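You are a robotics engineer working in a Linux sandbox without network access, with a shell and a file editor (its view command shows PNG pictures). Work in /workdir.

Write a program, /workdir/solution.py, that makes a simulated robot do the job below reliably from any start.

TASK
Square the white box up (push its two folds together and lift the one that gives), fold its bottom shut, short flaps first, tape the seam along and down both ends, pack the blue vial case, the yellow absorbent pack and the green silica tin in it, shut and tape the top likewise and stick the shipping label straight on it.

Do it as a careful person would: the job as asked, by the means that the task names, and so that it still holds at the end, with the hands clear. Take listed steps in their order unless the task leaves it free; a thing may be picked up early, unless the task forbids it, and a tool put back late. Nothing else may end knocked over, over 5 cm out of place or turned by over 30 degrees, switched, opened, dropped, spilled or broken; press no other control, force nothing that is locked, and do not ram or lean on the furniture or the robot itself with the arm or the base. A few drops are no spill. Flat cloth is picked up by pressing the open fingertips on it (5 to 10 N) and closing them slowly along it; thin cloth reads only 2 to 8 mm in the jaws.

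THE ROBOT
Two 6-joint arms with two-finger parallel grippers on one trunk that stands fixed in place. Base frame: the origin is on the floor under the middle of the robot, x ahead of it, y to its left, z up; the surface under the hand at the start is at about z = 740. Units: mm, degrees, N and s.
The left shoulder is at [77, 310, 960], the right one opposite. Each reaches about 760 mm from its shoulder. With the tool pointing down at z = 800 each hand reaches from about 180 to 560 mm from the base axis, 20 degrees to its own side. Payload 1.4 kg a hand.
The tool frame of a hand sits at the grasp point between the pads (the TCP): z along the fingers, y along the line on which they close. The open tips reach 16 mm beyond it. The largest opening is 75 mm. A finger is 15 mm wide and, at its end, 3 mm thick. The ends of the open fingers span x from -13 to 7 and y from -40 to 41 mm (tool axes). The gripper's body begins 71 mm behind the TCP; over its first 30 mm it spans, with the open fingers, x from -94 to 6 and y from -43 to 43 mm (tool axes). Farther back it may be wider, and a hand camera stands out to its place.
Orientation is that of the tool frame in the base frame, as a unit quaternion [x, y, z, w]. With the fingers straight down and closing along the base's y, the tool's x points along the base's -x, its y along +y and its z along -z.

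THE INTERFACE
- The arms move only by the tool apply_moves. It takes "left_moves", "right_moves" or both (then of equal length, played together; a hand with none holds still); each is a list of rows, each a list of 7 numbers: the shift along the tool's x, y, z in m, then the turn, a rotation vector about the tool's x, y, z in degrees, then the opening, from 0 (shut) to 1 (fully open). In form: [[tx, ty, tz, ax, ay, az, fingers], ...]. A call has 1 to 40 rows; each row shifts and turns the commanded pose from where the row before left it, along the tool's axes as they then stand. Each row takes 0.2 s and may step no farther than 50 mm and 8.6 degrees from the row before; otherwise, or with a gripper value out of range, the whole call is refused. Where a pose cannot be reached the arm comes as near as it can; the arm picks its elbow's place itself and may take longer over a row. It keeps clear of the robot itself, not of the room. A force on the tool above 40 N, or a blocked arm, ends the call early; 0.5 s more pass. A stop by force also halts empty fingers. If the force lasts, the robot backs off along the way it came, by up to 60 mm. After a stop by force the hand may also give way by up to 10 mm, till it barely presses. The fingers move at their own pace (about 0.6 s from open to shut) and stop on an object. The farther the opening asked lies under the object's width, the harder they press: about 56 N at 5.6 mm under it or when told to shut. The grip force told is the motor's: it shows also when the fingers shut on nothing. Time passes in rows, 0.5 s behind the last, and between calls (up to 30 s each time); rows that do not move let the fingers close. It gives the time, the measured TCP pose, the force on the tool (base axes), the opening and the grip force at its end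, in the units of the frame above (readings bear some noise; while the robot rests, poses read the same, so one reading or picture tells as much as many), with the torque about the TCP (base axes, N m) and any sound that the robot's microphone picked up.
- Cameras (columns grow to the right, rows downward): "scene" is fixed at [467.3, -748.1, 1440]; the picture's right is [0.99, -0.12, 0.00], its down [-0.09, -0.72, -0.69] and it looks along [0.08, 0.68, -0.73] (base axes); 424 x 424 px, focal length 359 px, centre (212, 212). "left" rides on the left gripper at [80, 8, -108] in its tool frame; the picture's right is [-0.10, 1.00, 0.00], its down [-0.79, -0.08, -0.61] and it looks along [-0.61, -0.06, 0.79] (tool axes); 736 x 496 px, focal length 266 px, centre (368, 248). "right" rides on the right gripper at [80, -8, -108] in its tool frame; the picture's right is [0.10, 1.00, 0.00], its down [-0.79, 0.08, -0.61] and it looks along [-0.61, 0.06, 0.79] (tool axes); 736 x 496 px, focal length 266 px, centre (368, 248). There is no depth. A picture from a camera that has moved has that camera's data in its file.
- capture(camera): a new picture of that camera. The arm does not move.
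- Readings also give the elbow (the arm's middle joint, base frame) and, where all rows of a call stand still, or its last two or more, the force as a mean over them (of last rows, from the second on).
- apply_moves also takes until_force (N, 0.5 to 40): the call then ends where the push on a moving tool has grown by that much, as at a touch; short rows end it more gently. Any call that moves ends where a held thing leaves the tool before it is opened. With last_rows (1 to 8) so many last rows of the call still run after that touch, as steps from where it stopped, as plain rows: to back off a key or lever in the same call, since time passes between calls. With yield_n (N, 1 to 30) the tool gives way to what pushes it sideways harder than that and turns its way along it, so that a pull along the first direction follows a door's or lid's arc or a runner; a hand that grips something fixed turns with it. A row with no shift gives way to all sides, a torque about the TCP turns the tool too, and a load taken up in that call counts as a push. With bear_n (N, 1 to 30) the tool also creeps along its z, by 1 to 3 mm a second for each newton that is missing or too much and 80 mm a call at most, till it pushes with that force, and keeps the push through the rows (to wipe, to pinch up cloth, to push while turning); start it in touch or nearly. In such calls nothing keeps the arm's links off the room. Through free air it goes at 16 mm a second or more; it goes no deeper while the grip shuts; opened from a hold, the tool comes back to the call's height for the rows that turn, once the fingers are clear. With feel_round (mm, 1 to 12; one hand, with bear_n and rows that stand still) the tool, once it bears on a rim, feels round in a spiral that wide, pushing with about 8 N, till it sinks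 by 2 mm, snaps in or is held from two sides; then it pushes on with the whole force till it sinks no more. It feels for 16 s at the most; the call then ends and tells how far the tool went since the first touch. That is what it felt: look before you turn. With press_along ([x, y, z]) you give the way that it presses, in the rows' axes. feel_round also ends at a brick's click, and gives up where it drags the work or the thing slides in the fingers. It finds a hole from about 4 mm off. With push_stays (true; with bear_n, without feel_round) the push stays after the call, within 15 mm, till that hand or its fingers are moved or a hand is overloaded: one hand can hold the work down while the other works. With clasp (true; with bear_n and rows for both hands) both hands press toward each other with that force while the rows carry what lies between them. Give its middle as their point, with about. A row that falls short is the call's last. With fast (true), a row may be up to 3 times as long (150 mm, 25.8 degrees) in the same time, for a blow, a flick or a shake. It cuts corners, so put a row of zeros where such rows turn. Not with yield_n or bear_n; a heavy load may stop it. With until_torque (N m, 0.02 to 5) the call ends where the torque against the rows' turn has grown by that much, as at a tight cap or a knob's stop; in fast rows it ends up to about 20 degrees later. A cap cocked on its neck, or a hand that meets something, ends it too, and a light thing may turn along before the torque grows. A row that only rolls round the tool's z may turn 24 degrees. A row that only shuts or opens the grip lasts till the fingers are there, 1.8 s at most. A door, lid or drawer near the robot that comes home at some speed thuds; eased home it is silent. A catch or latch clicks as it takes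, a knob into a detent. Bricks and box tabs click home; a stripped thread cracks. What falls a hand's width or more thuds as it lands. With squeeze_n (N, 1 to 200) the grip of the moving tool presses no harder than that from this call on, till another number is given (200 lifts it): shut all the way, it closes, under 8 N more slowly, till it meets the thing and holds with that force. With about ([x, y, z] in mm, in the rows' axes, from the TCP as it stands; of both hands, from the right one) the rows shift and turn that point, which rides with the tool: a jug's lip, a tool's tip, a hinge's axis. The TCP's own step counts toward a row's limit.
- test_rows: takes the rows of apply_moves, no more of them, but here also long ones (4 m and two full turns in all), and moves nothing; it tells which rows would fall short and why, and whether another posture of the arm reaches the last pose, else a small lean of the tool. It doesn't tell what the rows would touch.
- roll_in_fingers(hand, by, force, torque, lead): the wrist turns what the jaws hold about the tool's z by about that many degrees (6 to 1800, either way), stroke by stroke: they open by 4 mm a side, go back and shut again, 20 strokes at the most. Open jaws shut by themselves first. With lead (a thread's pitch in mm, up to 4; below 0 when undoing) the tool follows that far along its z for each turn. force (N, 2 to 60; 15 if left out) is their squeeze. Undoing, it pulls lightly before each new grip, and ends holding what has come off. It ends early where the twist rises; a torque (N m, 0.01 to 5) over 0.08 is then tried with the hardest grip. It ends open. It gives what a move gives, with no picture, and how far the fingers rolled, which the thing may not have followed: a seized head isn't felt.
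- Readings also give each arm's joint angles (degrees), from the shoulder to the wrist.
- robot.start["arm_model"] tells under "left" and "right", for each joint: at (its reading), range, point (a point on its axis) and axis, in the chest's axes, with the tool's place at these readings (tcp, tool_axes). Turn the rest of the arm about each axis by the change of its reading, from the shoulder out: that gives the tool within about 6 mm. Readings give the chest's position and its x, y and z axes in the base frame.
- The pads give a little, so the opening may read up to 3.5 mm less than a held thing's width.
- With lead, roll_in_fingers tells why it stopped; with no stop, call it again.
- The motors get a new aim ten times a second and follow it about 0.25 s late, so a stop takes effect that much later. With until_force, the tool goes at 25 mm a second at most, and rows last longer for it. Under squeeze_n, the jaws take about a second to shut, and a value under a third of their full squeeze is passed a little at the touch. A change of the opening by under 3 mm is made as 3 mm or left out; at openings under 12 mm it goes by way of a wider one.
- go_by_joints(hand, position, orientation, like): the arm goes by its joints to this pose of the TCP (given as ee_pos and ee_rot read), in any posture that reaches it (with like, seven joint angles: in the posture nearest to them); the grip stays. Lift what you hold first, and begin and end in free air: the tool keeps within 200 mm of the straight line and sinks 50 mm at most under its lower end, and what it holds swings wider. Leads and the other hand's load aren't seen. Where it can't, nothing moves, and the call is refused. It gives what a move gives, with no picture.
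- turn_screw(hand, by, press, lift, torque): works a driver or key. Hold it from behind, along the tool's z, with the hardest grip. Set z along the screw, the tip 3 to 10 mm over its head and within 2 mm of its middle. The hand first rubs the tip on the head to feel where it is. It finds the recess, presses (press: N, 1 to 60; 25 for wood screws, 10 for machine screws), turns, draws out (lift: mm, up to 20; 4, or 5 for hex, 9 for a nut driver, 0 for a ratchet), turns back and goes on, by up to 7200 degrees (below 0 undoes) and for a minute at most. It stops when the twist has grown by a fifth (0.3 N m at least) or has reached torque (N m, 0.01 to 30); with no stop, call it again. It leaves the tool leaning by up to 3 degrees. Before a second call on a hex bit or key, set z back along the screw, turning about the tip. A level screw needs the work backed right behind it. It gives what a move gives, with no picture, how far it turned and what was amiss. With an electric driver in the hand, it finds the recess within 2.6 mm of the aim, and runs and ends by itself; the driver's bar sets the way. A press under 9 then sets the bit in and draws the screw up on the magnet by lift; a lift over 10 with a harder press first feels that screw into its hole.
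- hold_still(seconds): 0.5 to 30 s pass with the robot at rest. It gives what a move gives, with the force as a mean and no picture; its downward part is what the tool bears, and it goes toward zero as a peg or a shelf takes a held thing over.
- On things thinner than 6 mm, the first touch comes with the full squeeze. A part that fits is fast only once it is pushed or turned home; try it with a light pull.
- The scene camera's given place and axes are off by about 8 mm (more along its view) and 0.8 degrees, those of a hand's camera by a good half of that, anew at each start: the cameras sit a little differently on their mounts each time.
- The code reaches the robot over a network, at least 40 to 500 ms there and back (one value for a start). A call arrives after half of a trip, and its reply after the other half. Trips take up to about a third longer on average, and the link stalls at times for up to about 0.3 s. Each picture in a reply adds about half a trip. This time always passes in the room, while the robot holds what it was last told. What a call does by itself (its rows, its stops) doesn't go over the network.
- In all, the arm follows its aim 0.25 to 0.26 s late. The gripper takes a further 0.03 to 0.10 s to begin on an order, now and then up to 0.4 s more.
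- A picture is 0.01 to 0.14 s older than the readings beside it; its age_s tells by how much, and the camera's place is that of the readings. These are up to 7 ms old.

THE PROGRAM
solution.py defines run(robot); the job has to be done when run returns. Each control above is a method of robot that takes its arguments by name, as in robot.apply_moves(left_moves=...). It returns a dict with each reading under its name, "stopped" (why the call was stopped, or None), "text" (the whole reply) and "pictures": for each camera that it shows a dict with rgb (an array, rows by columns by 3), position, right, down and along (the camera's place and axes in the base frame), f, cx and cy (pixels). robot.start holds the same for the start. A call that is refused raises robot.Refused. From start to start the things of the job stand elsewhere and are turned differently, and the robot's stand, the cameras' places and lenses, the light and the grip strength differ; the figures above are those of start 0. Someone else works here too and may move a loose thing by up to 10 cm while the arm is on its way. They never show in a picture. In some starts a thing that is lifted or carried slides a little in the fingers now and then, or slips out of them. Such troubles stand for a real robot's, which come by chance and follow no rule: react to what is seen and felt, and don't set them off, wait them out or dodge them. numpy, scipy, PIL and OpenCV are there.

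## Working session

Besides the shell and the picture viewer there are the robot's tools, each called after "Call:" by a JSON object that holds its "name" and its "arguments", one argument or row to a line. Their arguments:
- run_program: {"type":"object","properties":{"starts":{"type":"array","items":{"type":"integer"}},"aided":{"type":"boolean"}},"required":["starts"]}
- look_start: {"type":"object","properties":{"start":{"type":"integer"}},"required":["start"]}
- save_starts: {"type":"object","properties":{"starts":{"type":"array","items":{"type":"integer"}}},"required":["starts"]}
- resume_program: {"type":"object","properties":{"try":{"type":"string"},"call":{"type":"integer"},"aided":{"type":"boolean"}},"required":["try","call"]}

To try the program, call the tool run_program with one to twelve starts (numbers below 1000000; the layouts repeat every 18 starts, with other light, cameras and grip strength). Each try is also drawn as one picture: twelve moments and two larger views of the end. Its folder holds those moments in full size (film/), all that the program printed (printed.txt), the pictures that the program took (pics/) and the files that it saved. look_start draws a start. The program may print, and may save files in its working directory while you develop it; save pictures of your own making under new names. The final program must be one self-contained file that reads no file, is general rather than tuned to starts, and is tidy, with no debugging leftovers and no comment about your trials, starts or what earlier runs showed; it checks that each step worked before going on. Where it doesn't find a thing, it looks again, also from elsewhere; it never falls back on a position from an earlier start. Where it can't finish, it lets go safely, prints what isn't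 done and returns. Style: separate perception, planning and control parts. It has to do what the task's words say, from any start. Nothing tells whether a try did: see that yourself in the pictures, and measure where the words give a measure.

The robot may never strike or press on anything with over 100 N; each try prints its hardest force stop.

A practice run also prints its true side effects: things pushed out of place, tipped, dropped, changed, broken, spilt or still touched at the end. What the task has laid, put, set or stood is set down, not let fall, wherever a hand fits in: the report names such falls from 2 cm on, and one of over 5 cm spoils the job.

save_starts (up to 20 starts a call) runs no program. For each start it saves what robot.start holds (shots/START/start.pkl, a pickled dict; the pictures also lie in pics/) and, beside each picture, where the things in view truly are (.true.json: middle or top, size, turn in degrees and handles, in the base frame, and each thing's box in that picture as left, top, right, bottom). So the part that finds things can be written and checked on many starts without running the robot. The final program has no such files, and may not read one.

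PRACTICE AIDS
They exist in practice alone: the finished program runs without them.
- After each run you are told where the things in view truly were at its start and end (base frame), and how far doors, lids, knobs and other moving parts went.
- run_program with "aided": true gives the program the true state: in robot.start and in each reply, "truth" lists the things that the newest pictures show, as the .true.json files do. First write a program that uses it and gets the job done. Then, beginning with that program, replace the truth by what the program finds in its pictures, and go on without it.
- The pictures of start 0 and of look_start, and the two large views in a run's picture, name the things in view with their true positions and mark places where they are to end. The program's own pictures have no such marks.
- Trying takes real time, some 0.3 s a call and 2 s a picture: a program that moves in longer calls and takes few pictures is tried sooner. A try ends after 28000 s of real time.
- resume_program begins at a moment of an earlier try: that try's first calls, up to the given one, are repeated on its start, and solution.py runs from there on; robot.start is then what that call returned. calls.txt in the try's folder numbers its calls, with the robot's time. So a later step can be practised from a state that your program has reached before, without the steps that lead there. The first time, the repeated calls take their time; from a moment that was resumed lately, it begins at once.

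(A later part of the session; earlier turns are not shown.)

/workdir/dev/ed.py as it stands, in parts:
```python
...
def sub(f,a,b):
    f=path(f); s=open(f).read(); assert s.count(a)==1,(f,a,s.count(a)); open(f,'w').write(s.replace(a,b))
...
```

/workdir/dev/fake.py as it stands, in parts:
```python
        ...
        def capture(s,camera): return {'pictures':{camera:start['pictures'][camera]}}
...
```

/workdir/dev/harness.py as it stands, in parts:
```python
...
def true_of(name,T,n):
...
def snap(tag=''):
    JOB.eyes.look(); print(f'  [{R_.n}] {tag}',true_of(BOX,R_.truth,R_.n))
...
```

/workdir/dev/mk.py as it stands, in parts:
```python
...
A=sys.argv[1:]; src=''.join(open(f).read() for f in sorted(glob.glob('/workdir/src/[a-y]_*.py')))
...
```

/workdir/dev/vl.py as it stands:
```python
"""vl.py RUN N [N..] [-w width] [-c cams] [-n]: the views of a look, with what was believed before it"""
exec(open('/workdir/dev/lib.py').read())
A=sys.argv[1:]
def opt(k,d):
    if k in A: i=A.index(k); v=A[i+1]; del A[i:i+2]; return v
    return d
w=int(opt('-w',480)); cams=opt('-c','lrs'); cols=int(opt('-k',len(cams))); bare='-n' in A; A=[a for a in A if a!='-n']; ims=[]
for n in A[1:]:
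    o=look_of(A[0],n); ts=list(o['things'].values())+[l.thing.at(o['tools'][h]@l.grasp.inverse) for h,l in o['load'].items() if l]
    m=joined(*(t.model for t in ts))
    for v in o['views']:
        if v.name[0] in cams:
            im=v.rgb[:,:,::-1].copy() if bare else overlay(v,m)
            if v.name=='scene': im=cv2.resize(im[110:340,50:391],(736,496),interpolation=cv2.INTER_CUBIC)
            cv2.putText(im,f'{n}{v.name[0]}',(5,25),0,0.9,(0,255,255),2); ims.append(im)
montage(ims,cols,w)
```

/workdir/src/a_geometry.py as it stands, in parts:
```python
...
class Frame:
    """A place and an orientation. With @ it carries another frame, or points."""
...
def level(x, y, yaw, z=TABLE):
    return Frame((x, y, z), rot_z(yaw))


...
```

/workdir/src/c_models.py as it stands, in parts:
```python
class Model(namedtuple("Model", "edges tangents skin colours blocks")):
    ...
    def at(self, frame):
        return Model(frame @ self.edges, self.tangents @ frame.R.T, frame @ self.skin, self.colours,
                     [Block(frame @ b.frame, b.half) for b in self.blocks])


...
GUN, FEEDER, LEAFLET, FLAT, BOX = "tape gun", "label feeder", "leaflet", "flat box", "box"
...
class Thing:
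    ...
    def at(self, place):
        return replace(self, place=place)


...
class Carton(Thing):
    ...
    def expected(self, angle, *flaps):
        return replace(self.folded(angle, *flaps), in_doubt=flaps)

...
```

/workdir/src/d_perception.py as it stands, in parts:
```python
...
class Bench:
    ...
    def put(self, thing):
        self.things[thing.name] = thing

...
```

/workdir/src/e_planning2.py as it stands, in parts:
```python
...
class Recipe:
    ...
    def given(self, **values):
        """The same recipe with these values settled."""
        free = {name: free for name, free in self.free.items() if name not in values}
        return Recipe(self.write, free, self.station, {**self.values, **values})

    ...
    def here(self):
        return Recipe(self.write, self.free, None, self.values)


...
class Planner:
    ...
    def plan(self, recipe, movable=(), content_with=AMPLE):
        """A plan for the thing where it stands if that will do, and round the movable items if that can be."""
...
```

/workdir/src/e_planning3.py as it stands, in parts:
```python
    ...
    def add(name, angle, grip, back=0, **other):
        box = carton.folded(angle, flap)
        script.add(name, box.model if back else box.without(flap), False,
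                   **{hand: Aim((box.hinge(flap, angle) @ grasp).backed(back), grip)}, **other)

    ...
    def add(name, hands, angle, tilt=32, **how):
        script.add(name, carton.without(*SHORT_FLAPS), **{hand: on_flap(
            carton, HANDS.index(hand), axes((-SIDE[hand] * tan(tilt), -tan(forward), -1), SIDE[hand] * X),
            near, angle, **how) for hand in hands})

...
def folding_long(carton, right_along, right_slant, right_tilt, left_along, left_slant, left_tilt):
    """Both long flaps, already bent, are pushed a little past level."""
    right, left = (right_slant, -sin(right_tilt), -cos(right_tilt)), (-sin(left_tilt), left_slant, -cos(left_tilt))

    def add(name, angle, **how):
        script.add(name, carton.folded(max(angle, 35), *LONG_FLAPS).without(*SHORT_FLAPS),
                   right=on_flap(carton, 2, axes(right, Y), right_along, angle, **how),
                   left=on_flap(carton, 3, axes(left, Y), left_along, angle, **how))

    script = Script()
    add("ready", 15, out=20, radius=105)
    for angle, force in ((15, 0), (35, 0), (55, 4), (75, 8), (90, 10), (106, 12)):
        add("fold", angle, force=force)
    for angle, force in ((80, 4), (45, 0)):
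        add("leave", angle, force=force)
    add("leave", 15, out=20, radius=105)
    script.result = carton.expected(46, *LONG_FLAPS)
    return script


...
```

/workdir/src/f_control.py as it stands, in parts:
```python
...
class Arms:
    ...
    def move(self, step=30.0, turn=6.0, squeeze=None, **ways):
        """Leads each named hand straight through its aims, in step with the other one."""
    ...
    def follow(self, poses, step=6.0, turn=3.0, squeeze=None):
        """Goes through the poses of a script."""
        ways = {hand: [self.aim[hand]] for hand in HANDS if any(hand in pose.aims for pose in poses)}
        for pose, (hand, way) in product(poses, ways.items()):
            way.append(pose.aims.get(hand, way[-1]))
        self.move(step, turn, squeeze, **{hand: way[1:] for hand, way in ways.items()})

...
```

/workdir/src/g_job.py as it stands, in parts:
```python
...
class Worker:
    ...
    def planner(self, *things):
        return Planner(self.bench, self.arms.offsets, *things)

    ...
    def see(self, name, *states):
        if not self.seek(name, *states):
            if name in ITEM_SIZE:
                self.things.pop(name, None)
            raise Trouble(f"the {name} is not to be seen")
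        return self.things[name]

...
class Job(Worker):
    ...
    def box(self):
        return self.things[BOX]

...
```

```bash
cd /workdir && for r in runs/09[5-7]_*; do echo $r; grep -n "push_flaps 2[0-9]r" $r/moves.txt | cut -c1-250; done 2>/dev/null | head -70; grep -n "folding_long" runs/097_start*/log.txt | cut -c1-260
```

```text
runs/095_start9
runs/096_start10
126:232 push_flaps 27r | l at [483 -164 903] off [18. 2. 10.4] 4d ask [2 2 -12] push [-1 1 -13] F [-2 5 17] w 0.0 | r at [473 -217 903] off [-8.9 -2.7 5.5] 2d ask [-2 -2 -12] push [0 2 -22] F [-1 -2 28] w 0.0
308:601 push_flaps 27r | l at [501 -156 830] off [11.6 -0.2 10.5] 3d ask [2 2 -12] push [2 -2 -16] F [-3 5 18] w 0.0 | r at [490 -208 830] off [-18.5 -9.1 4.6] 5d ask [-2 -2 -12] push [2 6 -25] F [-1 -8 34] w 0.0
runs/096_start11
92:182 push_flaps 27r | l at [464 -184 903] off [19.1 3.3 10.4] 4d ask [3 2 -12] push [0 -1 -14] F [-1 7 18] w 0.0 | r at [447 -236 903] off [-3.9 0.4 5.3] 2d ask [-3 -2 -12] push [0 2 -21] F [0 -4 29] w 0.0
252:505 push_flaps 27r | l at [500 -153 830] off [9.4 1.1 9. ] 2d ask [3 2 -12] push [3 -3 -17] F [-4 7 18] w 0.0 | r at [487 -205 830] off [-20.1 -7.6 5.4] 5d ask [-3 -2 -12] push [2 6 -26] F [0 -9 35] w 0.0
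runs/096_start12
97:197 push_flaps 27r | l at [468 -191 903] off [11.7 3.9 7.7] 3d ask [3 2 -12] push [1 -3 -16] F [0 6 16] w 0.0 | r at [453 -242 903] off [-13.1 -5.3 6.5] 3d ask [-3 -2 -12] push [2 5 -27] F [-1 -5 27] w 0.0
236:475 push_flaps 27r | l at [517 -96 830] off [6.9 6.2 5.1] 2d ask [2 2 -12] push [4 -7 -19] F [-4 10 20] w 0.0 | r at [513 -150 830] off [-9.5 -10.7 7.6] 3d ask [-2 -2 -12] push [1 6 -26] F [0 -6 27] w 0.0
runs/096_start13
97:193 push_flaps 27r | l at [463 -190 903] off [18.5 4.9 9.9] 4d ask [3 2 -12] push [1 -3 -16] F [-2 8 17] w 0.0 | r at [449 -243 903] off [-13. -3.4 5.1] 3d ask [-3 -2 -12] push [2 4 -25] F [-2 -5 26] w 0.0
259:510 push_flaps 27r | l at [487 -159 830] off [12.8 4.6 8.6] 3d ask [2 2 -12] push [4 -7 -19] F [-4 8 18] w 0.0 | r at [475 -212 830] off [-14.9 -7.6 3.6] 4d ask [-2 -2 -12] push [1 5 -24] F [-1 -8 32] w 0.0
runs/096_start14
98:201 push_flaps 27r | l at [465 -186 903] off [18.8 5.6 10.3] 5d ask [3 2 -12] push [1 -4 -16] F [-2 10 19] w 0.0 | r at [449 -238 903] off [-12.5 -0.4 6.4] 2d ask [-3 -2 -12] push [1 4 -25] F [-1 -5 28] w 0.0
242:485 push_flaps 27r | l at [496 -165 830] off [13.5 8.4 8.1] 3d ask [2 2 -12] push [5 -11 -21] F [-3 10 21] w 0.0 | r at [486 -218 830] off [-20. -5.8 5.4] 4d ask [-2 -2 -12] push [0 4 -24] F [-2 -6 29] w 0.0
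runs/096_start15
105:210 push_flaps 27r | l at [466 -186 903] off [17.9 1.4 9.2] 4d ask [3 2 -12] push [-1 2 -12] F [0 5 17] w 0.0 | r at [454 -242 903] off [-8.1 -1.4 5.9] 2d ask [-3 -2 -12] push [0 3 -23] F [1 -5 27] w 0.0
234:467 push_flaps 27r | l at [501 -160 830] off [10.4 -4.5 9.1] 3d ask [3 2 -12] push [-1 6 -10] F [-4 5 18] w 0.0 | r at [488 -211 830] off [-17.2 -9.9 4.2] 5d ask [-3 -2 -12] push [2 6 -26] F [-3 -8 32] w 0.0
runs/096_start16
98:196 push_flaps 27r | l at [463 -191 903] off [27.8 4.7 11.9] 6d ask [3 2 -12] push [-3 0 -13] F [-1 12 20] w 0.0 | r at [447 -242 903] off [-10. -2.3 6.4] 2d ask [-3 -2 -12] push [1 4 -25] F [-3 -7 32] w 0.0
runs/096_start8
87:175 push_flaps 27r | l at [461 -189 903] off [19.2 4.1 8.9] 4d ask [3 2 -12] push [0 -1 -14] F [-1 6 16] w 0.0 | r at [447 -242 903] off [-8.3 -1.6 5. ] 2d ask [-3 -2 -12] push [0 2 -23] F [-3 -5 26] w 0.0
359:741 push_flaps 27r | l at [503 -155 830] off [10.4 2.8 8.8] 3d ask [3 2 -12] push [3 -4 -18] F [-2 4 17] w 0.0 | r at [490 -208 830] off [-15.3 -7.4 5.2] 4d ask [-3 -2 -12] push [1 6 -25] F [-1 -6 28] w 0.0
runs/097_start12
95:183 push_flaps 27r | l at [501 -146 903] off [15.2 4.8 5.1] 4d ask [2 2 -12] push [-1 0 -12] F [-1 6 17] w 0.0 | r at [492 -199 903] off [-4.5 0.2 2.7] 1d ask [-2 -2 -12] push [-1 -1 -16] F [-1 -3 25] w 0.0
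233:461 push_flaps 27r | l at [505 -136 830] off [7.7 0.7 5.9] 2d ask [2 2 -12] push [2 0 -14] F [-4 6 18] w 0.0 | r at [494 -189 830] off [-18. -7.1 3.2] 5d ask [-2 -2 -12] push [1 4 -22] F [-5 -8 34] w 0.0
runs/097_start16
93:185 push_flaps 27r | l at [494 -143 903] off [20.3 9.2 9.2] 5d ask [2 2 -12] push [1 -4 -16] F [-4 10 21] w 0.0 | r at [488 -195 903] off [-13.1 -10.3 6.7] 4d ask [-2 -2 -12] push [2 6 -28] F [-3 -5 29] w 0.0
runs/097_start17
78:160 push_flaps 27r | l at [492 -140 903] off [20.4 8.1 8.2] 4d ask [2 2 -12] push [0 -2 -15] F [-2 7 17] w 0.0 | r at [485 -192 903] off [-5.9 -1.8 4.2] 1d ask [-2 -2 -12] push [0 1 -19] F [1 -3 27] w 0.0
232:465 push_flaps 27r | l at [503 -136 830] off [12.2 3.8 7.5] 3d ask [3 2 -12] push [3 -3 -17] F [-3 6 18] w 0.0 | r at [491 -189 830] off [-21. -6.2 2.7] 5d ask [-3 -2 -12] push [2 4 -21] F [-4 -11 35] w 0.0
runs/097_start5
93:193 push_flaps 27r | l at [504 -140 903] off [17.2 1.3 8.6] 4d ask [2 2 -12] push [-2 4 -11] F [-2 5 17] w 0.0 | r at [499 -194 903] off [-8.7 -4.8 5.2] 2d ask [-2 -2 -12] push [0 2 -22] F [0 -2 26] w 0.0
222:451 push_flaps 27r | l at [506 -148 830] off [15.2 0.6 7.8] 2d ask [2 2 -12] push [1 2 -13] F [-4 6 18] w 0.0 | r at [496 -201 830] off [-15.7 -10.7 3.2] 4d ask [-2 -2 -12] push [1 5 -23] F [-1 -8 31] w 0.0
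runs/097_start7
90:180 push_flaps 27r | l at [494 -144 903] off [13.8 3.9 9.5] 4d ask [2 2 -12] push [-1 0 -15] F [-3 6 17] w 0.0 | r at [490 -198 903] off [-7.3 -1.1 5.7] 2d ask [-2 -2 -12] push [1 2 -21] F [-1 -2 25] w 0.0
runs/097_start8
82:164 push_flaps 27r | l at [490 -145 903] off [10.5 7.3 7.3] 3d ask [2 2 -12] push [3 -5 -19] F [-1 4 16] w 0.0 | r at [486 -199 903] off [-4. -0.2 3.9] 1d ask [-2 -2 -12] push [0 0 -18] F [-2 -2 25] w 0.0
211:424 push_flaps 27r | l at [497 -143 830] off [4.3 1.9 7.8] 2d ask [2 2 -12] push [3 -4 -19] F [-4 5 18] w 0.0 | r at [487 -196 830] off [-17.8 -8.4 4.1] 4d ask [-2 -2 -12] push [1 5 -24] F [0 -9 34] w 0.0
runs/097_start12/log.txt:51: folding_long  w0.1 0s  
runs/097_start12/log.txt:150: folding_long  w0.0 0s  
runs/097_start16/log.txt:51: folding_long  w0.7 0s  
runs/097_start17/log.txt:44: folding_long  w0.7 0s  
runs/097_start17/log.txt:151: folding_long  w0.0 0s  
runs/097_start5/log.txt:56: folding_long  w0.2 0s  
runs/097_start5/log.txt:145: folding_long  w0.0 0s  
runs/097_start7/log.txt:51: folding_long  w0.4 0s  
runs/097_start8/log.txt:43: folding_long  w0.2 0s  
runs/097_start8/log.txt:132: folding_long  w0.0 0s  
```

```bash
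cd /workdir && cat src/f_control.py; cat dev/x1.py | head -40; cat dev/mk.py | head -60
```

```text
# ======================================================================================
# Control
# ======================================================================================

# What a hand carries: the thing as it lay, and the tool's frame in that of the thing.
Load = namedtuple("Load", "thing grasp")


class Arms:
    """Moves both arms by true poses of their tools, allowing for their soft, offset joints."""

    def __init__(self, robot):
        self.robot, self.reply = robot, robot.start
        self.offsets = {hand: np.zeros(6) for hand in HANDS}
        self.load, self.heard = dict.fromkeys(HANDS), ""
        self.aim = {hand: Aim(self.tool(hand), 1.0) for hand in HANDS}
        self.told = {hand: tool_at(hand, self.readings(hand)) for hand in HANDS}

    # --- readings ---

    def readings(self, hand):
        j, side = self.reply[hand + "_joint angles"], -SIDE[hand]
        return vec(side * j[0], j[1], j[3], j[4], side * (j[5] - 90), side * j[6])

    def joints(self, hand):
        return self.readings(hand) + self.offsets[hand]

    def tool(self, hand):
        return tool_at(hand, self.joints(hand))

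    def width(self, hand):
        return self.reply[hand + "_grip_width"]

    def pushing(self, hand, at=FINGERTIP):
        """The force that the hand exerts, judged by how far its joints give."""
        give = np.radians(joints_at(hand, self.told[hand]) - self.readings(hand))
        trust = 1 / vec(1.2, 1.2, 1.2, 0.1, 0.1, 0.08)
        levers = jacobian(hand, self.joints(hand), self.tool(hand) @ at).T
        return np.linalg.lstsq(levers * trust[:, None], JOINT_STIFFNESS * give * trust, rcond=None)[0]

    def shape(self, hand, q=None, grip=None):
        q = self.joints(hand) if q is None else q
        shape = arm_shape(hand, q, self.width(hand) / FULL_OPENING if grip is None else grip)
        if self.load[hand]:
            thing, grasp = self.load[hand]
            shape = balls(shape, carried(tool_at(hand, q) @ grasp.inverse, bulk(thing.form)))
        return shape

    def recalibrate(self, offsets):
        self.offsets = offsets
        for hand in HANDS:
            q = joints_at(hand, self.told[hand]) + offsets[hand]
            self.aim[hand] = Aim(tool_at(hand, q), self.aim[hand].grip)

    def anchor(self, hand):
        """Makes the robot's own idea of the commanded pose the same as the one kept here."""
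        told = self.told[hand]
        self._call(self.robot.go_by_joints, hand=hand, position=told.p.tolist(),
                   orientation=Rotation.from_matrix(told.R).as_quat().tolist(),
                   like=list(self.reply[hand + "_joint angles"]))

    def relax(self, *hands):
        """Makes the hands aim for where they are."""
        for hand in hands:
            self.aim[hand] = Aim(self.tool(hand), self.aim[hand].grip)
            self.told[hand] = tool_at(hand, self.readings(hand))
            with suppress(Trouble):
                self.anchor(hand)

    # --- moves ---

    def move(self, step=30.0, turn=6.0, squeeze=None, **ways):
        """Leads each named hand straight through its aims, in step with the other one."""
        ways = {hand: [as_aim(aim) for aim in (way if isinstance(way, list) else [way])]
                for hand, way in ways.items()}
        tracks = {hand: [self.aim[hand]] for hand in ways}
        for k in range(max(map(len, ways.values()))):
            legs = {hand: (tracks[hand][-1], way[min(k, len(way) - 1)]) for hand, way in ways.items()}
            count = max(rows_needed(a, b, step, turn) for a, b in legs.values())
            for hand, (a, b) in legs.items():
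                tracks[hand] += [between(a, b, (i + 1) / count) for i in range(count)]
        self._play({hand: track[1:] for hand, track in tracks.items()}, {"squeeze_n": squeeze} if squeeze else {})

    def follow(self, poses, step=6.0, turn=3.0, squeeze=None):
        """Goes through the poses of a script."""
        ways = {hand: [self.aim[hand]] for hand in HANDS if any(hand in pose.aims for pose in poses)}
        for pose, (hand, way) in product(poses, ways.items()):
            way.append(pose.aims.get(hand, way[-1]))
        self.move(step, turn, squeeze, **{hand: way[1:] for hand, way in ways.items()})

    def grip(self, squeeze=200, **grips):
        self.move(squeeze=squeeze, **{hand: [self.aim[hand]._replace(grip=grip)] * 2
                                      for hand, grip in grips.items()})

    def withdraw(self, hand):
        """Lets go of whatever is in the fingers, and draws the hand back as far as its joints allow."""
        self.grip(**{hand: min(self.width(hand) + 14, FULL_OPENING) / FULL_OPENING})
        tool = self.aim[hand].tool
        for away in (tool.backed(80), tool.backed(40).raised(40), tool.raised(50), tool.backed(30)):
            if joint_margin(joints_at(hand, away)) > 3:
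                self.move(8, **{hand: away})
                return

    def travel(self, blocks, **goals):
        """Takes each named hand to its aim through free air."""
        goals = {hand: as_aim(goal) for hand, goal in goals.items()}
        goals = {hand: between(self.aim[hand], goal, 1.0) for hand, goal in goals.items()}
        routes = self._routes(blocks, goals)
        for stage in [routes] if self._fit_together(routes, goals) else [[r] for r in routes]:
            count = max(len(way) for _, way in stage)
            self.move(step=45, turn=7.5, **{
                hand: [Aim(tool_at(hand, way[min(k, len(way) - 1)]), goals[hand].grip)
                       for k in range(count)] for hand, way in stage})

    def _routes(self, blocks, goals):
        """The ways of the hands, in an order in which they can be gone one after the other."""
        failure = None
        for order in (list(goals), list(goals)[::-1])[:len(goals)]:
            at, routes = {hand: joints_at(hand, self.aim[hand].tool) for hand in HANDS}, []
            try:
                for hand in order:
                    goal, other = joints_at(hand, goals[hand].tool), OTHER[hand]
                    if joint_margin(goal) < 0:
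                        raise Trouble(f"the {hand} hand cannot reach its goal")
                    grip = goals[hand].grip
                    route = Route(hand, self.offsets[hand], partial(self.shape, hand, grip=grip), blocks,
                                  guarded(other, at[other], self.shape(other, at[other])), at[hand], goal)
                    if route.ends[1][1] < -3:
                        raise Trouble(f"the {hand} hand has no room at its goal")
                    way = route.find()
                    routes.append((hand, np.vstack([joint_line(a, b, 6) for a, b in zip(way, way[1:])])))
                    at[hand] = goal
                return routes
            except Trouble as trouble:
                failure = trouble
        raise failure

    def _fit_together(self, routes, goals):
        if len(routes) < 2:
            return True
        apart = []
        for k in range(max(len(way) for _, way in routes)):
            at = {hand: way[min(k, len(way) - 1)] for hand, way in routes}
            apart.append(gap_between(*(guarded(hand, q, self.shape(hand, q, goals[hand].grip)) for hand, q in at.items())))
        return min(apart) >= min(2 * TRAVEL_GAP, apart[0], apart[-1])

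    def _command(self, hand, aim):
        """The pose to tell the robot for an aim."""
        burden = 0.0
        if self.load[hand]:
            thing, grasp = self.load[hand]
            burden = jacobian(hand, joints_at(hand, aim.tool), (aim.tool @ grasp.inverse).p)[2] * thing.holding.weight
        q = told_joints(hand, aim, self.offsets[hand], burden)
        if joint_margin(q) < 0:
            raise Trouble(f"the {hand} hand cannot reach {aim.tool.p.round()}")
        return tool_at(hand, q)

    def _play(self, tracks, options):
        commands = {hand: [self.told[hand]] + [self._command(hand, aim) for aim in track]
                    for hand, track in tracks.items()}
        count, self.heard = len(next(iter(tracks.values()))), ""
        for first in range(0, count, 40):
            part = range(first, min(first + 40, count))
            rows = {hand + "_moves": [row(*commands[hand][k:k + 2], tracks[hand][k].grip) for k in part]
                    for hand in tracks}
            self._call(self.robot.apply_moves, **rows, **options)
            for hand in tracks:
                self.aim[hand], self.told[hand] = tracks[hand][part[-1]], commands[hand][part[-1] + 1]
            self.heard += str(self.reply.get("heard") or "")
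            stopped = self.reply["stopped"]
            if stopped or "out of reach" in self.reply["text"]:
                self.relax(*tracks)
                raise Trouble(f"a move was stopped: {stopped}" if stopped else "an arm fell short of its aim")

    def _call(self, control, **arguments):
        try:
            self.reply = control(**arguments)
        except self.robot.Refused as refusal:
            raise Trouble(f"the robot refused a move: {refusal}") from refusal


def as_aim(goal):
    return goal if isinstance(goal, Aim) else Aim(goal)


def rows_needed(a, b, step, turn):
    distance, angle = a.tool.apart(b.tool)
    return int(max(1, np.ceil(max(distance / step, angle / turn, np.linalg.norm(b.push - a.push) / 3))))


def between(a, b, share):
    return Aim(a.tool.toward(b.tool, share), a.grip if b.grip is None else b.grip,
               a.push + (b.push - a.push) * share, a.at + (b.at - a.at) * share)


def row(before, after, grip):
    change = before.inverse @ after
    return [*(change.p / 1000).tolist(), *turn_of(change.R).tolist(), float(grip)]
J=JOB; A=J.arms
J.travel(**REST)
def tipover(name,hand,grasp,R,h):
    it=J.things[name]
    @recipe()
    def tk(it):
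        s=Script(); add_taking(s,it,hand,grasp,50); return s
    s=J.script(tk,name); J.pick_up(name,hand,s)
    c=UP*it.size[2]/2; goal=it.place@placing(c,UP*h,R)
    A.move(8,4,**{hand:(goal@grasp).raised(40)}); A.move(5,**{hand:goal@grasp}); A.load[hand]=None
    A.grip(**{hand:1.0}); A.move(8,**{hand:(goal@grasp).backed(60)}); J.bench.put(it); J.travel(**REST); del J.things[name]
t=J.things[TIN]; sp=-25-t.place.yaw
tipover(TIN,'right',grasp_of((0,0,18),42,False,sp),rot_z(sp)@rot_y(62)@rot_z(-sp),30)
try: tipover(PACK,'left',grasp_of((0,0,24),10,False,0),rot_x(-66),48)
except Trouble as e: print('T',e)
J.recover()
"""mk.py [FIRST [LAST]] [-s run/tag] [-x extra.py] [-raw] [-final]"""
import sys,glob,base64,zlib,pickle,re
A=sys.argv[1:]; src=''.join(open(f).read() for f in sorted(glob.glob('/workdir/src/[a-y]_*.py')))
def opt(k):
    if k in A: i=A.index(k); v=A[i+1]; del A[i:i+2]; return v
st,ex=opt('-s'),opt('-x'); N=[int(a) for a in A if a.isdigit()]
if '-final' not in A:
    S=None
    if st:
        r,tag=st.split('/'); d=glob.glob(f'/workdir/runs/{r}*')[0]
        if tag[0]=='l':
            exec(open('/workdir/dev/lib.py').read()); o=loads(open(f'{d}/look{int(tag[1:]):03d}.pkl','rb').read(),Proxy.__new__(Proxy)); b=dumps((o['n'],o['job']))
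        else: b=open(f'{d}/cp_{tag}.pkl','rb').read()
        S=base64.b64encode(zlib.compress(b)).decode()
        print(d.split('/')[-1],re.findall(rf'== {tag} call \d+',open(glob.glob(d+'/log.txt')[0] if glob.glob(d+'/log.txt') else d+'/printed.txt').read()))
    src+=open('/workdir/dev/harness.py').read()+f'STATE={S!r}\nFIRST={N[0] if N else 0}\nLAST={N[1] if len(N)>1 else 99}\nRAW={"-raw" in A}\nEXTRA={(open(ex).read() if ex else None)!r}\n'
open('/workdir/solution.py','w').write(src); compile(src,'solution.py','exec')
```

```bash
cd /workdir && cat dev/harness.py | cut -c1-220; sed -n 180,190p runs/097_start16/calls.txt | cut -c1-200
```

```text
# ---- development harness ----
import pickle,sys,types,time,base64,io,traceback,zlib
np.set_printoptions(precision=1,suppress=True,linewidth=200)
class Proxy:
    def __init__(s,robot,n=0): s.robot=robot; s.n=n; s.start=robot.start; s.Refused=robot.Refused; s.truth={}; s.clock=0
    def __getattr__(s,name):
        f=getattr(s.robot,name)
        def call(**k):
            s.n+=1; o=f(**k); t=o.get('truth') or []; t=t['things'] if isinstance(t,dict) else t
            s.clock=o.get('clock',s.clock)
            if name=='capture':
                for x in t: s.truth[x['name']]=dict(x,n=s.n)
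            if o.get('heard') or o.get('stopped'): print(f'  [{s.n}] heard',o.get('heard'),'stopped',o.get('stopped'))
            odd=[l for l in o.get('text','').split('\n') if l and not l.startswith(('left_','right_','clock','chest','truth','heard','left joints','right joints','stopped'))] if name!='capture' else []
            if odd: print(f'  [{s.n}] TEXT',' '.join(odd)[:300])
            return o
        return call
def _new(c): return object.__new__(c)
class _P(pickle.Pickler):
    def persistent_id(s,o):
        if isinstance(o,Proxy): return 'robot'
        if isinstance(o,(type,types.FunctionType)) and globals().get(o.__name__) is o and o.__module__==__name__: return o.__name__
    def reducer_override(s,o):
        if isinstance(o,Thing): return type(o),tuple(getattr(o,f) for f in o.__dataclass_fields__)
        if isinstance(o,(Load,Aim,Block,Balls)): return type(o),tuple(o)
        if isinstance(o,Frame): return Frame,(o.p,o.R)
        if isinstance(o,(Job,Eyes,Bench)): return _new,(type(o),),o.__dict__
        if isinstance(o,Arms): return _new,(Arms,),{**o.__dict__,'reply':{k:v for k,v in o.reply.items() if k not in('pictures','truth')}}
        return NotImplemented
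class _U(pickle.Unpickler):
    robot=None
    def persistent_load(s,i): return s.robot if i=='robot' else thing_at if i=='Thing' else (lambda *a:Load(*a[:2])) if i=='Load' else globals()[i]
def dumps(o): b=io.BytesIO(); _P(b).dump(o); return b.getvalue()
def loads(b,robot=None): u=_U(io.BytesIO(b)); u.robot=robot; return u.load()
def f3(p): return f'({p.p[0]:.0f},{p.p[1]:.0f},{p.yaw:.0f})'
def show(t): return f3(t.place)+' SIDE'*getattr(t,'on_side',0)+(f' tip{t.tip:.0f} lean{t.lean:.0f} {np.round(t.flaps).astype(int).tolist()}'.replace(', ',',') if t.name==BOX else '')
def true_of(name,T,n):
    T={k:v for k,v in T.items() if v['n']>n-4}; V=np.array
    if name in (BOX,FLAT):
        if 'white box' not in T: return ''
        if name==FLAT: return f3(level(*T['white box']['centre'][:2],T['white box']['yaw']+90)@Frame((0,-75,0)))
        W={k:T['white box %s wall'%k] for k in ('right','back','left') if 'white box %s wall'%k in T}; F=V(T['white box']['centre'],float)
        if not W: return 'no wall'
        z=-unit(next(iter(W.values()))['axis'])
        if 'back' in W: e=unit(V(W['back']['pivot'],float)-W['back']['centre']); c=(F+W['back']['centre'])/2
        elif 'right' in W: e=unit(V(W['right']['pivot'])-F); c=F+W['right']['centre']-W['right']['pivot']
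        else: h=V(W['left']['pivot'],float)-W['left']['centre']; c=F+h; e=unit(F+2*h-W['left']['pivot'])
        fl=' '.join(f"{k.split()[2][0]}{k.split()[3][0]}{v.get('now',0):.0f}" for k,v in T.items() if k.endswith('flap') and abs(v.get('now',0))>3)
        return f"({c[0]:.0f},{c[1]:.0f},{bearing(e[1],e[0])%180:.0f}) z{c[2]:.0f} tip{np.degrees(np.arccos(z[2])):.0f} wall{next(iter(W.values())).get('now',0):.0f} {fl}"
    k={GUN:'red tape gun',LEAFLET:'box leaflet'}.get(name,name)
    if k not in T: return ''
    f=level(*T[k]['centre'][:2],T[k]['yaw']+90*(name==FEEDER))
    return f3(f@Frame((37.5,8.5,0)) if name==GUN else f)+f" z{T[k]['centre'][2]:.0f}"
COL='marg1 tab1 body1 fing1 marg2 tab2 body2 fing2 arms held edge'.split()
def why(pl,script,lim=3):
    own,oth=pl.shortfalls(script); names=[n for n,r in script.items() for _ in r]; o=[]
    for j in range(own.shape[1]):
        i=own[:,j].argmax()
        if own[i,j]>lim: o.append(f'{COL[j]}@{names[i]}{i}={own[i,j]:.0f}')
    for j in range(oth.shape[1]):
        i=oth[:,j].argmax()
        if oth[i,j]>lim and pl.names[j] not in ITEM_SIZE: o.append(f'{pl.names[j][-6:]}/{i%4}@{names[i//4]}{i//4}={oth[i,j]:.0f}')
    return ' '.join(o)
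WHY_SHIFT=False; R_=None; LOOKS={}
def instrument():
    find,plan,look=Bench.find,Planner.plan,Eyes.look
    def find2(s,name,views,others=()):
        t=time.process_time(); was=s.things.get(name); ok=find(s,name,views,others)
        if R_.n>45 or not ok: print(f'  [{R_.n}] {name[-6:]}',show(s.things[name]) if ok else 'NOT FOUND, guess '+(show(was) if was else ''),'T',true_of(name,R_.truth,R_.n),f'{time.process_time()-t:.0f}s')
        return ok
    def plan2(s,rec,*mv):
        t=time.process_time(); w=rec.write
        while hasattr(w,'func'): w=w.func
        try: p=plan(s,rec,*mv)
        except Trouble:
            p=s._tune(rec,rec.station,ITEM_SIZE); print(' FAIL',w.__name__,f3(p.place or s.thing.place),why(s,p.script)); raise
        if p.place and WHY_SHIFT: h=s._tune(rec,None,ITEM_SIZE); print('   here',f3(s.thing.place),why(s,h.script))
        print(f' {w.__name__}','->'+f3(p.place) if p.place else '',f'w{p.worst:.1f} {time.process_time()-t:.0f}s',[k[-4:] for k in p.in_the_way] or '',why(s,p.script)); return p
    def look2(s,*names,**k):
        vs=look(s,*names,**k)
        if s.scene is not None:
            d=dict(n=R_.n,job=JOB,views=[(v.name,{**v.picture,'rgb':cv2.imencode('.jpg',v.rgb,[1,97])[1]},v.camera,cv2.imencode('.png',v.free)[1],v.white) for v in vs],things=dict(JOB.things),truth=dict(R_.truth),tools={
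            open(f'look{R_.n:03d}.pkl','wb').write(dumps(d))
        return vs
    play=Arms._play
    def play2(s,tracks,options):
        try: return play(s,tracks,options)
        finally:
            f=sys._getframe(2)
            while f.f_code.co_name in('follow','grip','travel','move'): f=f.f_back
            o=f'{R_.n} {f.f_code.co_name} {len(next(iter(tracks.values())))}r'
            for h in tracks:
                a=tracks[h][-1]; t=s.tool(h); o+=f" | {h[0]} at {(a.tool@a.at).round().astype(int)} off {t@a.at-a.tool@a.at} {t.apart(a.tool)[1]:.0f}d ask {a.push.round().astype(int)} push {s.pushing(h,a.at).round().asty
            open('moves.txt','a').write(' '.join(o.split()).replace('[ ','[')+'\n')
    Arms._play=play2
    rec=Job.recover
    def logged(name):
        f=globals()[name]
        def g(*a): r=f(*a); print(f'  [{R_.n}]',name,r); return r
        globals()[name]=g
    logged('slide_in_jaws'); logged('fit_across')
    def rec2(s): checkpoint(f'r{R_.n}'); return rec(s)
    Job.recover=rec2
    Bench.find,Planner.plan,Eyes.look=find2,plan2,look2
def checkpoint(tag):
    open(f'cp_{tag}.pkl','wb').write(dumps((R_.n,JOB))); print(f'== {tag} call {R_.n} t={R_.clock:.0f}',flush=True)
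def snap(tag=''):
    JOB.eyes.look(); print(f'  [{R_.n}] {tag}',true_of(BOX,R_.truth,R_.n))
def run(robot):
    global R_,JOB
    R_=Proxy(robot); instrument()
    import builtins
    def say(*a,**k):
        t=' '.join(map(str,a)); open('log.txt','a').write(t+'\n')
        if EXTRA or t.startswith(('A try','ERR',' FAIL','Giving','END')): builtins.print((f'[{R_.n}] ' if not EXTRA else '')+t[:230],flush=True)
    globals()['print']=say
    if STATE: R_.n,JOB=loads(zlib.decompress(base64.b64decode(STATE)),R_)
    else: JOB=Job(R_)
    job=JOB
    JOB.__dict__.setdefault('movable',set(ITEM_SIZE))
    if isinstance(JOB.packed,set): JOB.packed={k:Item(k,Frame()) for k in JOB.packed}
    try:
        if EXTRA: exec(EXTRA,globals(),) 
        for k,(what,step) in enumerate(job.steps()):
            if FIRST<=k<LAST:
                checkpoint(k); print('  ',what)
                job.persist(step) if hasattr(job,'persist') and not RAW else step()
        checkpoint(min(LAST,99)); print('END',f'cpu {time.process_time():.0f}')
    except Exception:
        e=sys.exc_info(); print('ERR',repr(e[1])[:200],[f'{f.name}:{f.lineno}' for f in traceback.extract_tb(e[2])][1:]); checkpoint('err')
180 418.0 s apply_moves
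181 418.2 s capture
182 418.5 s capture
183 419.0 s capture
184 424.0 s apply_moves
185 430.2 s apply_moves
186 433.9 s apply_moves
187 434.1 s capture
188 434.4 s capture
189 434.8 s capture
190 451.2 s apply_moves
```

```bash
cd /workdir && cat > dev/x1.py <<'E'
J=JOB; A=J.arms
snap('a')
s=J.planner(J.box).plan(folding_long.here()).script
A.move(**s['ready'][0].aims); 
for k,p in enumerate(s['fold']+s['leave']):
    A.follow([p],6 if k<6 else 10,4); snap(f'p{k}')
E
python dev/mk.py 99 99 -s 097_start16/l183 -x dev/x1.py
```

```text
097_start16 []
```

Call:
{"name": "resume_program", "arguments": {
  "try": "097_start16",
  "call": 183,
  "aided": true
}}

```text
start 16: the program ran to its end; ended at 445 s after 40 calls; force stops 0; side effects: none; picture: runs/098_start16/film.png
truly, at the start (base frame, mm): blue vial case middle [437.0, 341.0, 759.0], turned -73.0 degrees; white box inside top [447.0, -62.0, 818.0], turned -107.0 degrees; yellow absorbent pack middle [385.0, 146.0, 755.0], turned 150.0 degrees; green silica tin middle [390.0, -367.0, 758.0], turned -58.0 degrees; shipping label middle [706.0, 212.0, 815.0], turned -106.0 degrees; white box back bottom flap middle [360.0, -193.0, 751.0], turned to 0.0 degrees (shut 90.0, open 0.0); white box front bottom flap middle [404.0, -49.0, 742.0], turned to 0.0 degrees (shut 90.0, open 0.0); white box right bottom flap middle [354.0, -227.0, 744.0], turned to -0.0 degrees (shut 90.0, open 0.0); white box left bottom flap middle [419.0, -17.0, 748.0], turned to 0.0 degrees (shut 90.0, open 0.0); white box back wall middle [445.0, -219.0, 751.0], turned to 178.0 degrees (shut 90.0, open 0.0); white box right wall middle [435.0, -252.0, 744.0], turned to 2.0 degrees (shut 90.0, open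 0.0); white box left wall middle [500.0, -42.0, 748.0], turned to 2.0 degrees (shut 90.0, open 0.0); white box back top flap middle [530.0, -245.0, 751.0], turned to 0.0 degrees (shut 90.0, open 0.0); white box right top flap middle [516.0, -277.0, 744.0], turned to -0.0 degrees (shut 90.0, open 0.0); white box front top flap middle [574.0, -102.0, 742.0], turned to 0.0 degrees (shut 90.0, open 0.0); white box left top flap middle [581.0, -67.0, 748.0], turned to 0.0 degrees (shut 90.0, open 0.0)
truly, at the end (base frame, mm): white box middle [562.0, -80.0, 742.0], turned -43.0 degrees; blue vial case middle [437.0, 341.0, 759.0], turned -73.0 degrees; yellow absorbent pack middle [381.0, 475.0, 755.0], turned 93.0 degrees; green silica tin middle [371.0, -490.0, 758.0], turned -60.0 degrees; shipping label middle [706.0, 212.0, 815.0], turned -106.0 degrees; white box back wall middle [564.0, -81.0, 895.0], turned to 90.7 degrees (shut 90.0, open 0.0); white box back bottom flap middle [513.0, -136.0, 866.0], turned to 51.5 degrees (shut 90.0, open 0.0); white box back top flap middle [624.0, -16.0, 894.0], turned to 1.5 degrees (shut 90.0, open 0.0); white box left bottom flap middle [476.0, -66.0, 818.0], turned to 87.4 degrees (shut 90.0, open 0.0); white box right bottom flap middle [584.0, -166.0, 819.0], turned to 87.6 degrees (shut 90.0, open 0.0); white box left wall middle [481.0, -4.0, 819.0], turned to 89.3 degrees (shut 90.0, open 0.0); white box right wall middle [645.0, -157.0, 819.0], turned to 89.3 degrees (shut 90.0, open 0.0); white box front bottom flap middle [511.0, -135.0, 771.0], turned to 49.3 degrees (shut 90.0, open 0.0); white box left top flap middle [539.0, 58.0, 819.0], turned to 0.2 degrees (shut 90.0, open 0.0); white box right top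 flap middle [703.0, -95.0, 818.0], turned to -0.1 degrees (shut 90.0, open 0.0); red tape gun middle [499.0, -464.0, 769.0], turned 61.0 degrees
truly, parts that move: white box back bottom flap turns from 90 (shut) to 0 (open) degrees: 0 at the start, -1.4 to 90.7 on the way, 51.5 at the end; white box front bottom flap turns from 90 (shut) to 0 (open) degrees: 0 at the start, -1 to 90.7 on the way, 49.3 at the end; white box right bottom flap turns from 90 (shut) to 0 (open) degrees: -0 at the start, -0.2 to 134 on the way, 87.6 at the end; white box left bottom flap turns from 90 (shut) to 0 (open) degrees: 0 at the start, -0.3 to 149.1 on the way, 87.4 at the end; white box back wall turns from 90 (shut) to 0 (open) degrees: 178 at the start, 66.1 to 178 on the way, 90.7 at the end; white box right wall turns from 90 (shut) to 0 (open) degrees: 2 at the start, 2 to 113.9 on the way, 89.3 at the end; white box left wall turns from 90 (shut) to 0 (open) degrees: 2 at the start, 2 to 113.9 on the way, 89.3 at the end; white box back top flap turns from 90 (shut) to 0 (open) degrees: 0 at the start, 0 to 8.2 on the way, 1.5 at the end
  [186] a (485,-174,136) z866 tip180 wall89 fb32 bb35 lb86 rb86
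 folding_long  w0.7 0s  
  [191] p0 (485,-174,136) z866 tip180 wall89 fb32 bb35 lb86 rb86
  [195] p1 (484,-174,136) z866 tip180 wall89 fb34 bb35 lb86 rb86
  [199] p2 (485,-174,136) z866 tip180 wall90 fb54 bb58 lb88 rb88
  [203] p3 (486,-173,137) z866 tip180 wall90 fb79 bb82 lb89 rb89
  [207] p4 (485,-174,136) z866 tip180 wall90 fb90 bb90 lb90 rb90
  [211] p5 (490,-168,137) z866 tip180 wall90 fb91 bb91 lb96 rb96 ft-5
  [215] p6 (486,-166,136) z866 tip180 wall91 fb82 bb90 lb90 rb90
  [219] p7 (498,-146,133) z882 tip165 wall92 fb51 bb79 lb89 rb89
  [223] p8 (563,-80,137) z818 tip90 wall89 fb49 bb52 lb87 rb88
== 99 call 223 t=444
END cpu 1
```

```bash
cd /workdir && export OMP_NUM_THREADS=1; cut -c1-260 runs/098_start16/moves.txt; python dev/vl.py 098_start16 207 211 215 219 -w 400 -c lrs -n
```

```text
187 <module> 1r | r at [457 -226 1024] off [0.8 -1.6 0.8] 1d ask [0 0 0] push [0 1 -2] F [-1 0 -2] w 0.0 | l at [528 -103 1024] off [1.8 0.2 0.8] 1d ask [0 0 0] push [-1 0 0] F [-4 2 0] w 0.3
188 <module> 9r | l at [524 -107 973] off [-0.1 0.8 -2.3] 0d ask [0 0 0] push [0 0 1] F [3 -1 0] w 0.3 | r at [460 -222 973] off [-0.3 -0.8 0.6] 0d ask [0 0 0] push [1 1 -1] F [3 -2 1] w 0.0
192 <module> 4r | l at [512 -121 965] off [1.7 0.4 -2. ] 0d ask [0 0 0] push [-1 2 1] F [6 -2 1] w 0.0 | r at [472 -209 965] off [-1. -1.7 1.2] 0d ask [0 0 0] push [1 1 -3] F [-2 -1 2] w 0.0
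196 <module> 4r | l at [502 -131 951] off [0.5 1.5 -3.4] 1d ask [-2 -2 -3] push [-3 0 -2] F [-2 5 2] w 0.0 | r at [482 -198 951] off [-3.4 -4. -0.6] 1d ask [2 2 -3] push [3 4 -5] F [-6 -3 0] w 0.0
200 <module> 4r | l at [496 -138 934] off [4.8 6. -5.9] 2d ask [-1 -2 -8] push [-4 -1 -6] F [4 2 6] w 0.0 | r at [488 -191 934] off [-9.3 -9.3 -4.6] 3d ask [1 2 -8] push [3 4 -7] F [-7 -3 5] w 0.0
204 <module> 3r | l at [494 -140 919] off [11.1 9.8 -1.3] 3d ask [0 0 -10] push [-1 -4 -12] F [0 9 16] w 0.0 | r at [490 -190 919] off [-12.1 -11.9 -1.8] 4d ask [0 0 -10] push [3 5 -15] F [-2 -5 18] w 0.0
208 <module> 3r | l at [496 -139 903] off [20.4 6.9 10.2] 5d ask [2 2 -12] push [-1 -1 -15] F [-2 8 18] w 0.0 | r at [489 -191 903] off [-9.5 -7.6 6.4] 3d ask [-2 -2 -12] push [2 5 -26] F [-2 -5 28] w 0.0
212 <module> 3r | l at [495 -139 929] off [9.1 2.6 -5.1] 3d ask [0 -1 -4] push [-6 5 2] F [0 2 1] w 0.0 | r at [489 -191 929] off [-5.8 -2.8 -1.8] 2d ask [0 1 -4] push [2 2 -4] F [-6 -1 2] w 0.0
216 <module> 4r | l at [507 -126 959] off [-0.7 -1.6 -1.6] 1d ask [0 0 0] push [-1 3 2] F [5 -4 0] w 0.3 | r at [478 -203 959] off [2.4 1.4 1.4] 1d ask [0 0 0] push [0 0 -1] F [3 0 1] w 0.0
220 <module> 8r | l at [528 -103 1024] off [0.4 0.3 -0.3] 0d ask [0 0 0] push [-1 1 0] F [-6 2 -2] w 0.3 | r at [457 -226 1024] off [1.4 -0.5 -1.7] 1d ask [0 0 0] push [-1 -1 2] F [-2 1 -2] w 0.0
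```

View /workdir/v/a.png

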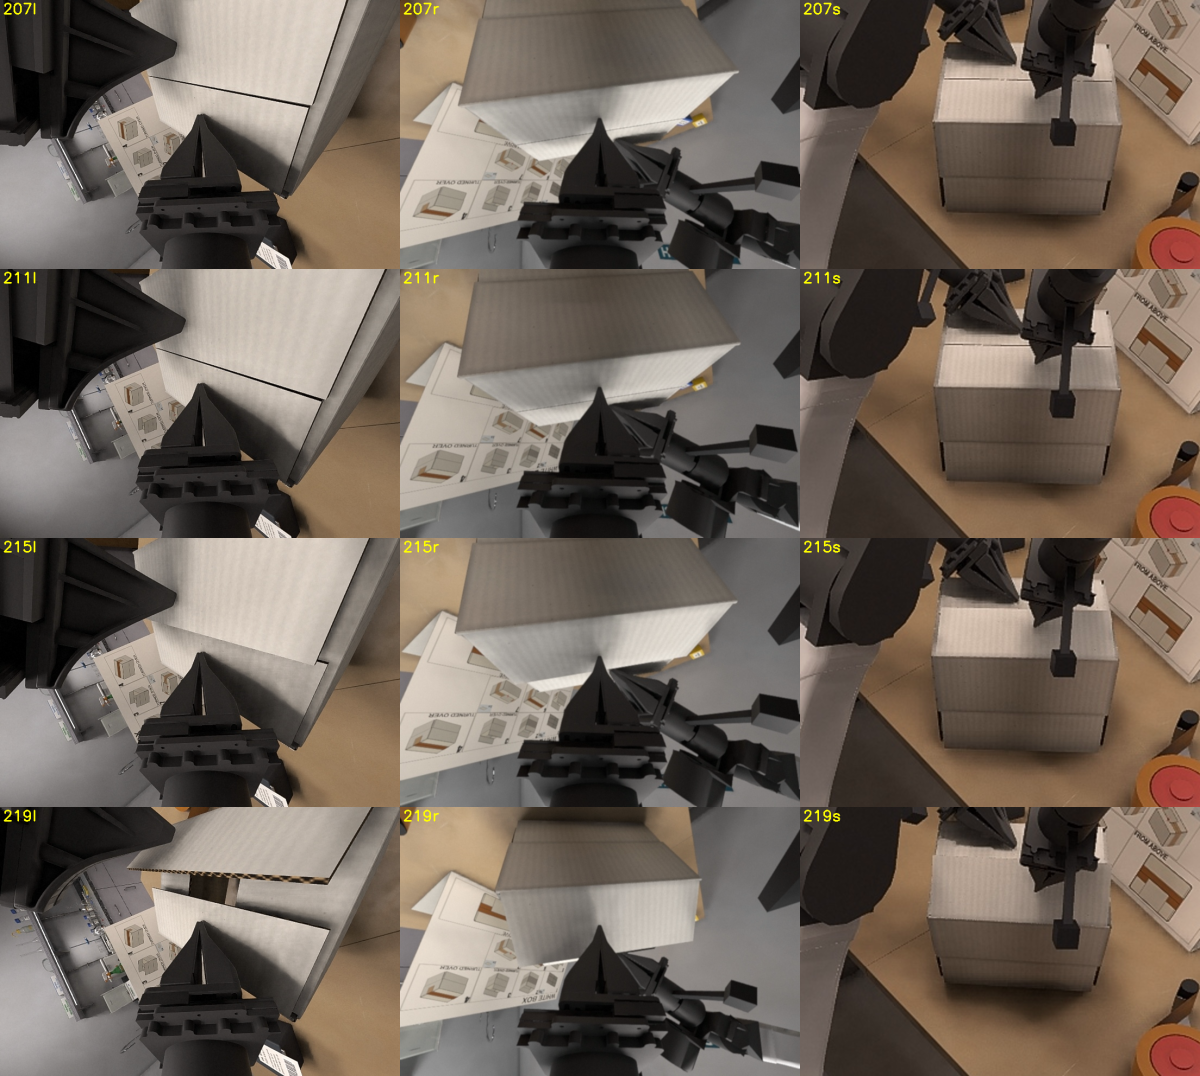

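```bash
cd /workdir && cat > dev/t.py <<'E'
from ed import *
sub('e_planning3','''    """Both long flaps, already bent, are pushed a little past level."""''','''    """Both long flaps, already bent, are pushed level. The fingertips leave outward, lest they clasp the rising flaps."""''')
sub('e_planning3','''((15, 0), (35, 0), (55, 4), (75, 8), (90, 10), (106, 12)):
        add("fold", angle, force=force)
    for angle, force in ((80, 4), (45, 0)):
        add("leave", angle, force=force)
''','''((15, 0), (35, 0), (55, 3), (75, 4), (90, 6), (97, 7)):
        add("fold", angle, force=force)
    for angle, force, radius in ((88, 3, 50), (65, 0, 46), (40, 0, 46), (15, 0, 55)):
        add("leave", angle, force=force, radius=radius)
''')
E
cat dev/ed.py; PYTHONPATH=dev python dev/t.py; cat > dev/x1.py <<'E'
J=JOB; A=J.arms
def quick(tag):
    R_.capture(camera='scene'); print(tag,true_of(BOX,R_.truth,R_.n))
for d in [(0,0,0),(0,9,0),(0,-9,0),(0,0,-6),(0,0,6),(0,9,-6),(0,-9,-6)]:
    b=J.see(BOX); b=b.at(b.place@Frame(d))
    s=J.planner(J.box).plan(folding_long.here()); s=folding_long.given(**s.values)(b)
    A.move(**s['ready'][0].aims); print('---',d)
    A.follow(s['fold'],6,4); quick('f')
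    A.follow(s['leave'][:2],10,4); quick('l1')
    A.follow(s['leave'][2:3],10,4); quick('l2')
    A.follow(s['leave'][3:],10,4); quick('l3')
    J.bench.put(J.box.expected(46,2,3))
E
python dev/mk.py 99 99 -s 097_start16/l183 -x dev/x1.py
```

```text
def path(f): return '/workdir/src/'+f.replace('src/','').replace('.py','')+'.py'
def sub(f,a,b):
    f=path(f); s=open(f).read(); assert s.count(a)==1,(f,a,s.count(a)); open(f,'w').write(s.replace(a,b))
def cut(f,a,b,new):
    f=path(f); s=open(f).read(); assert s.count(a)==1,(f,a,s.count(a)); i=s.index(a); j=s.index(b,i) if b else len(s); open(f,'w').write(s[:i]+new+s[j:])
097_start16 []
```

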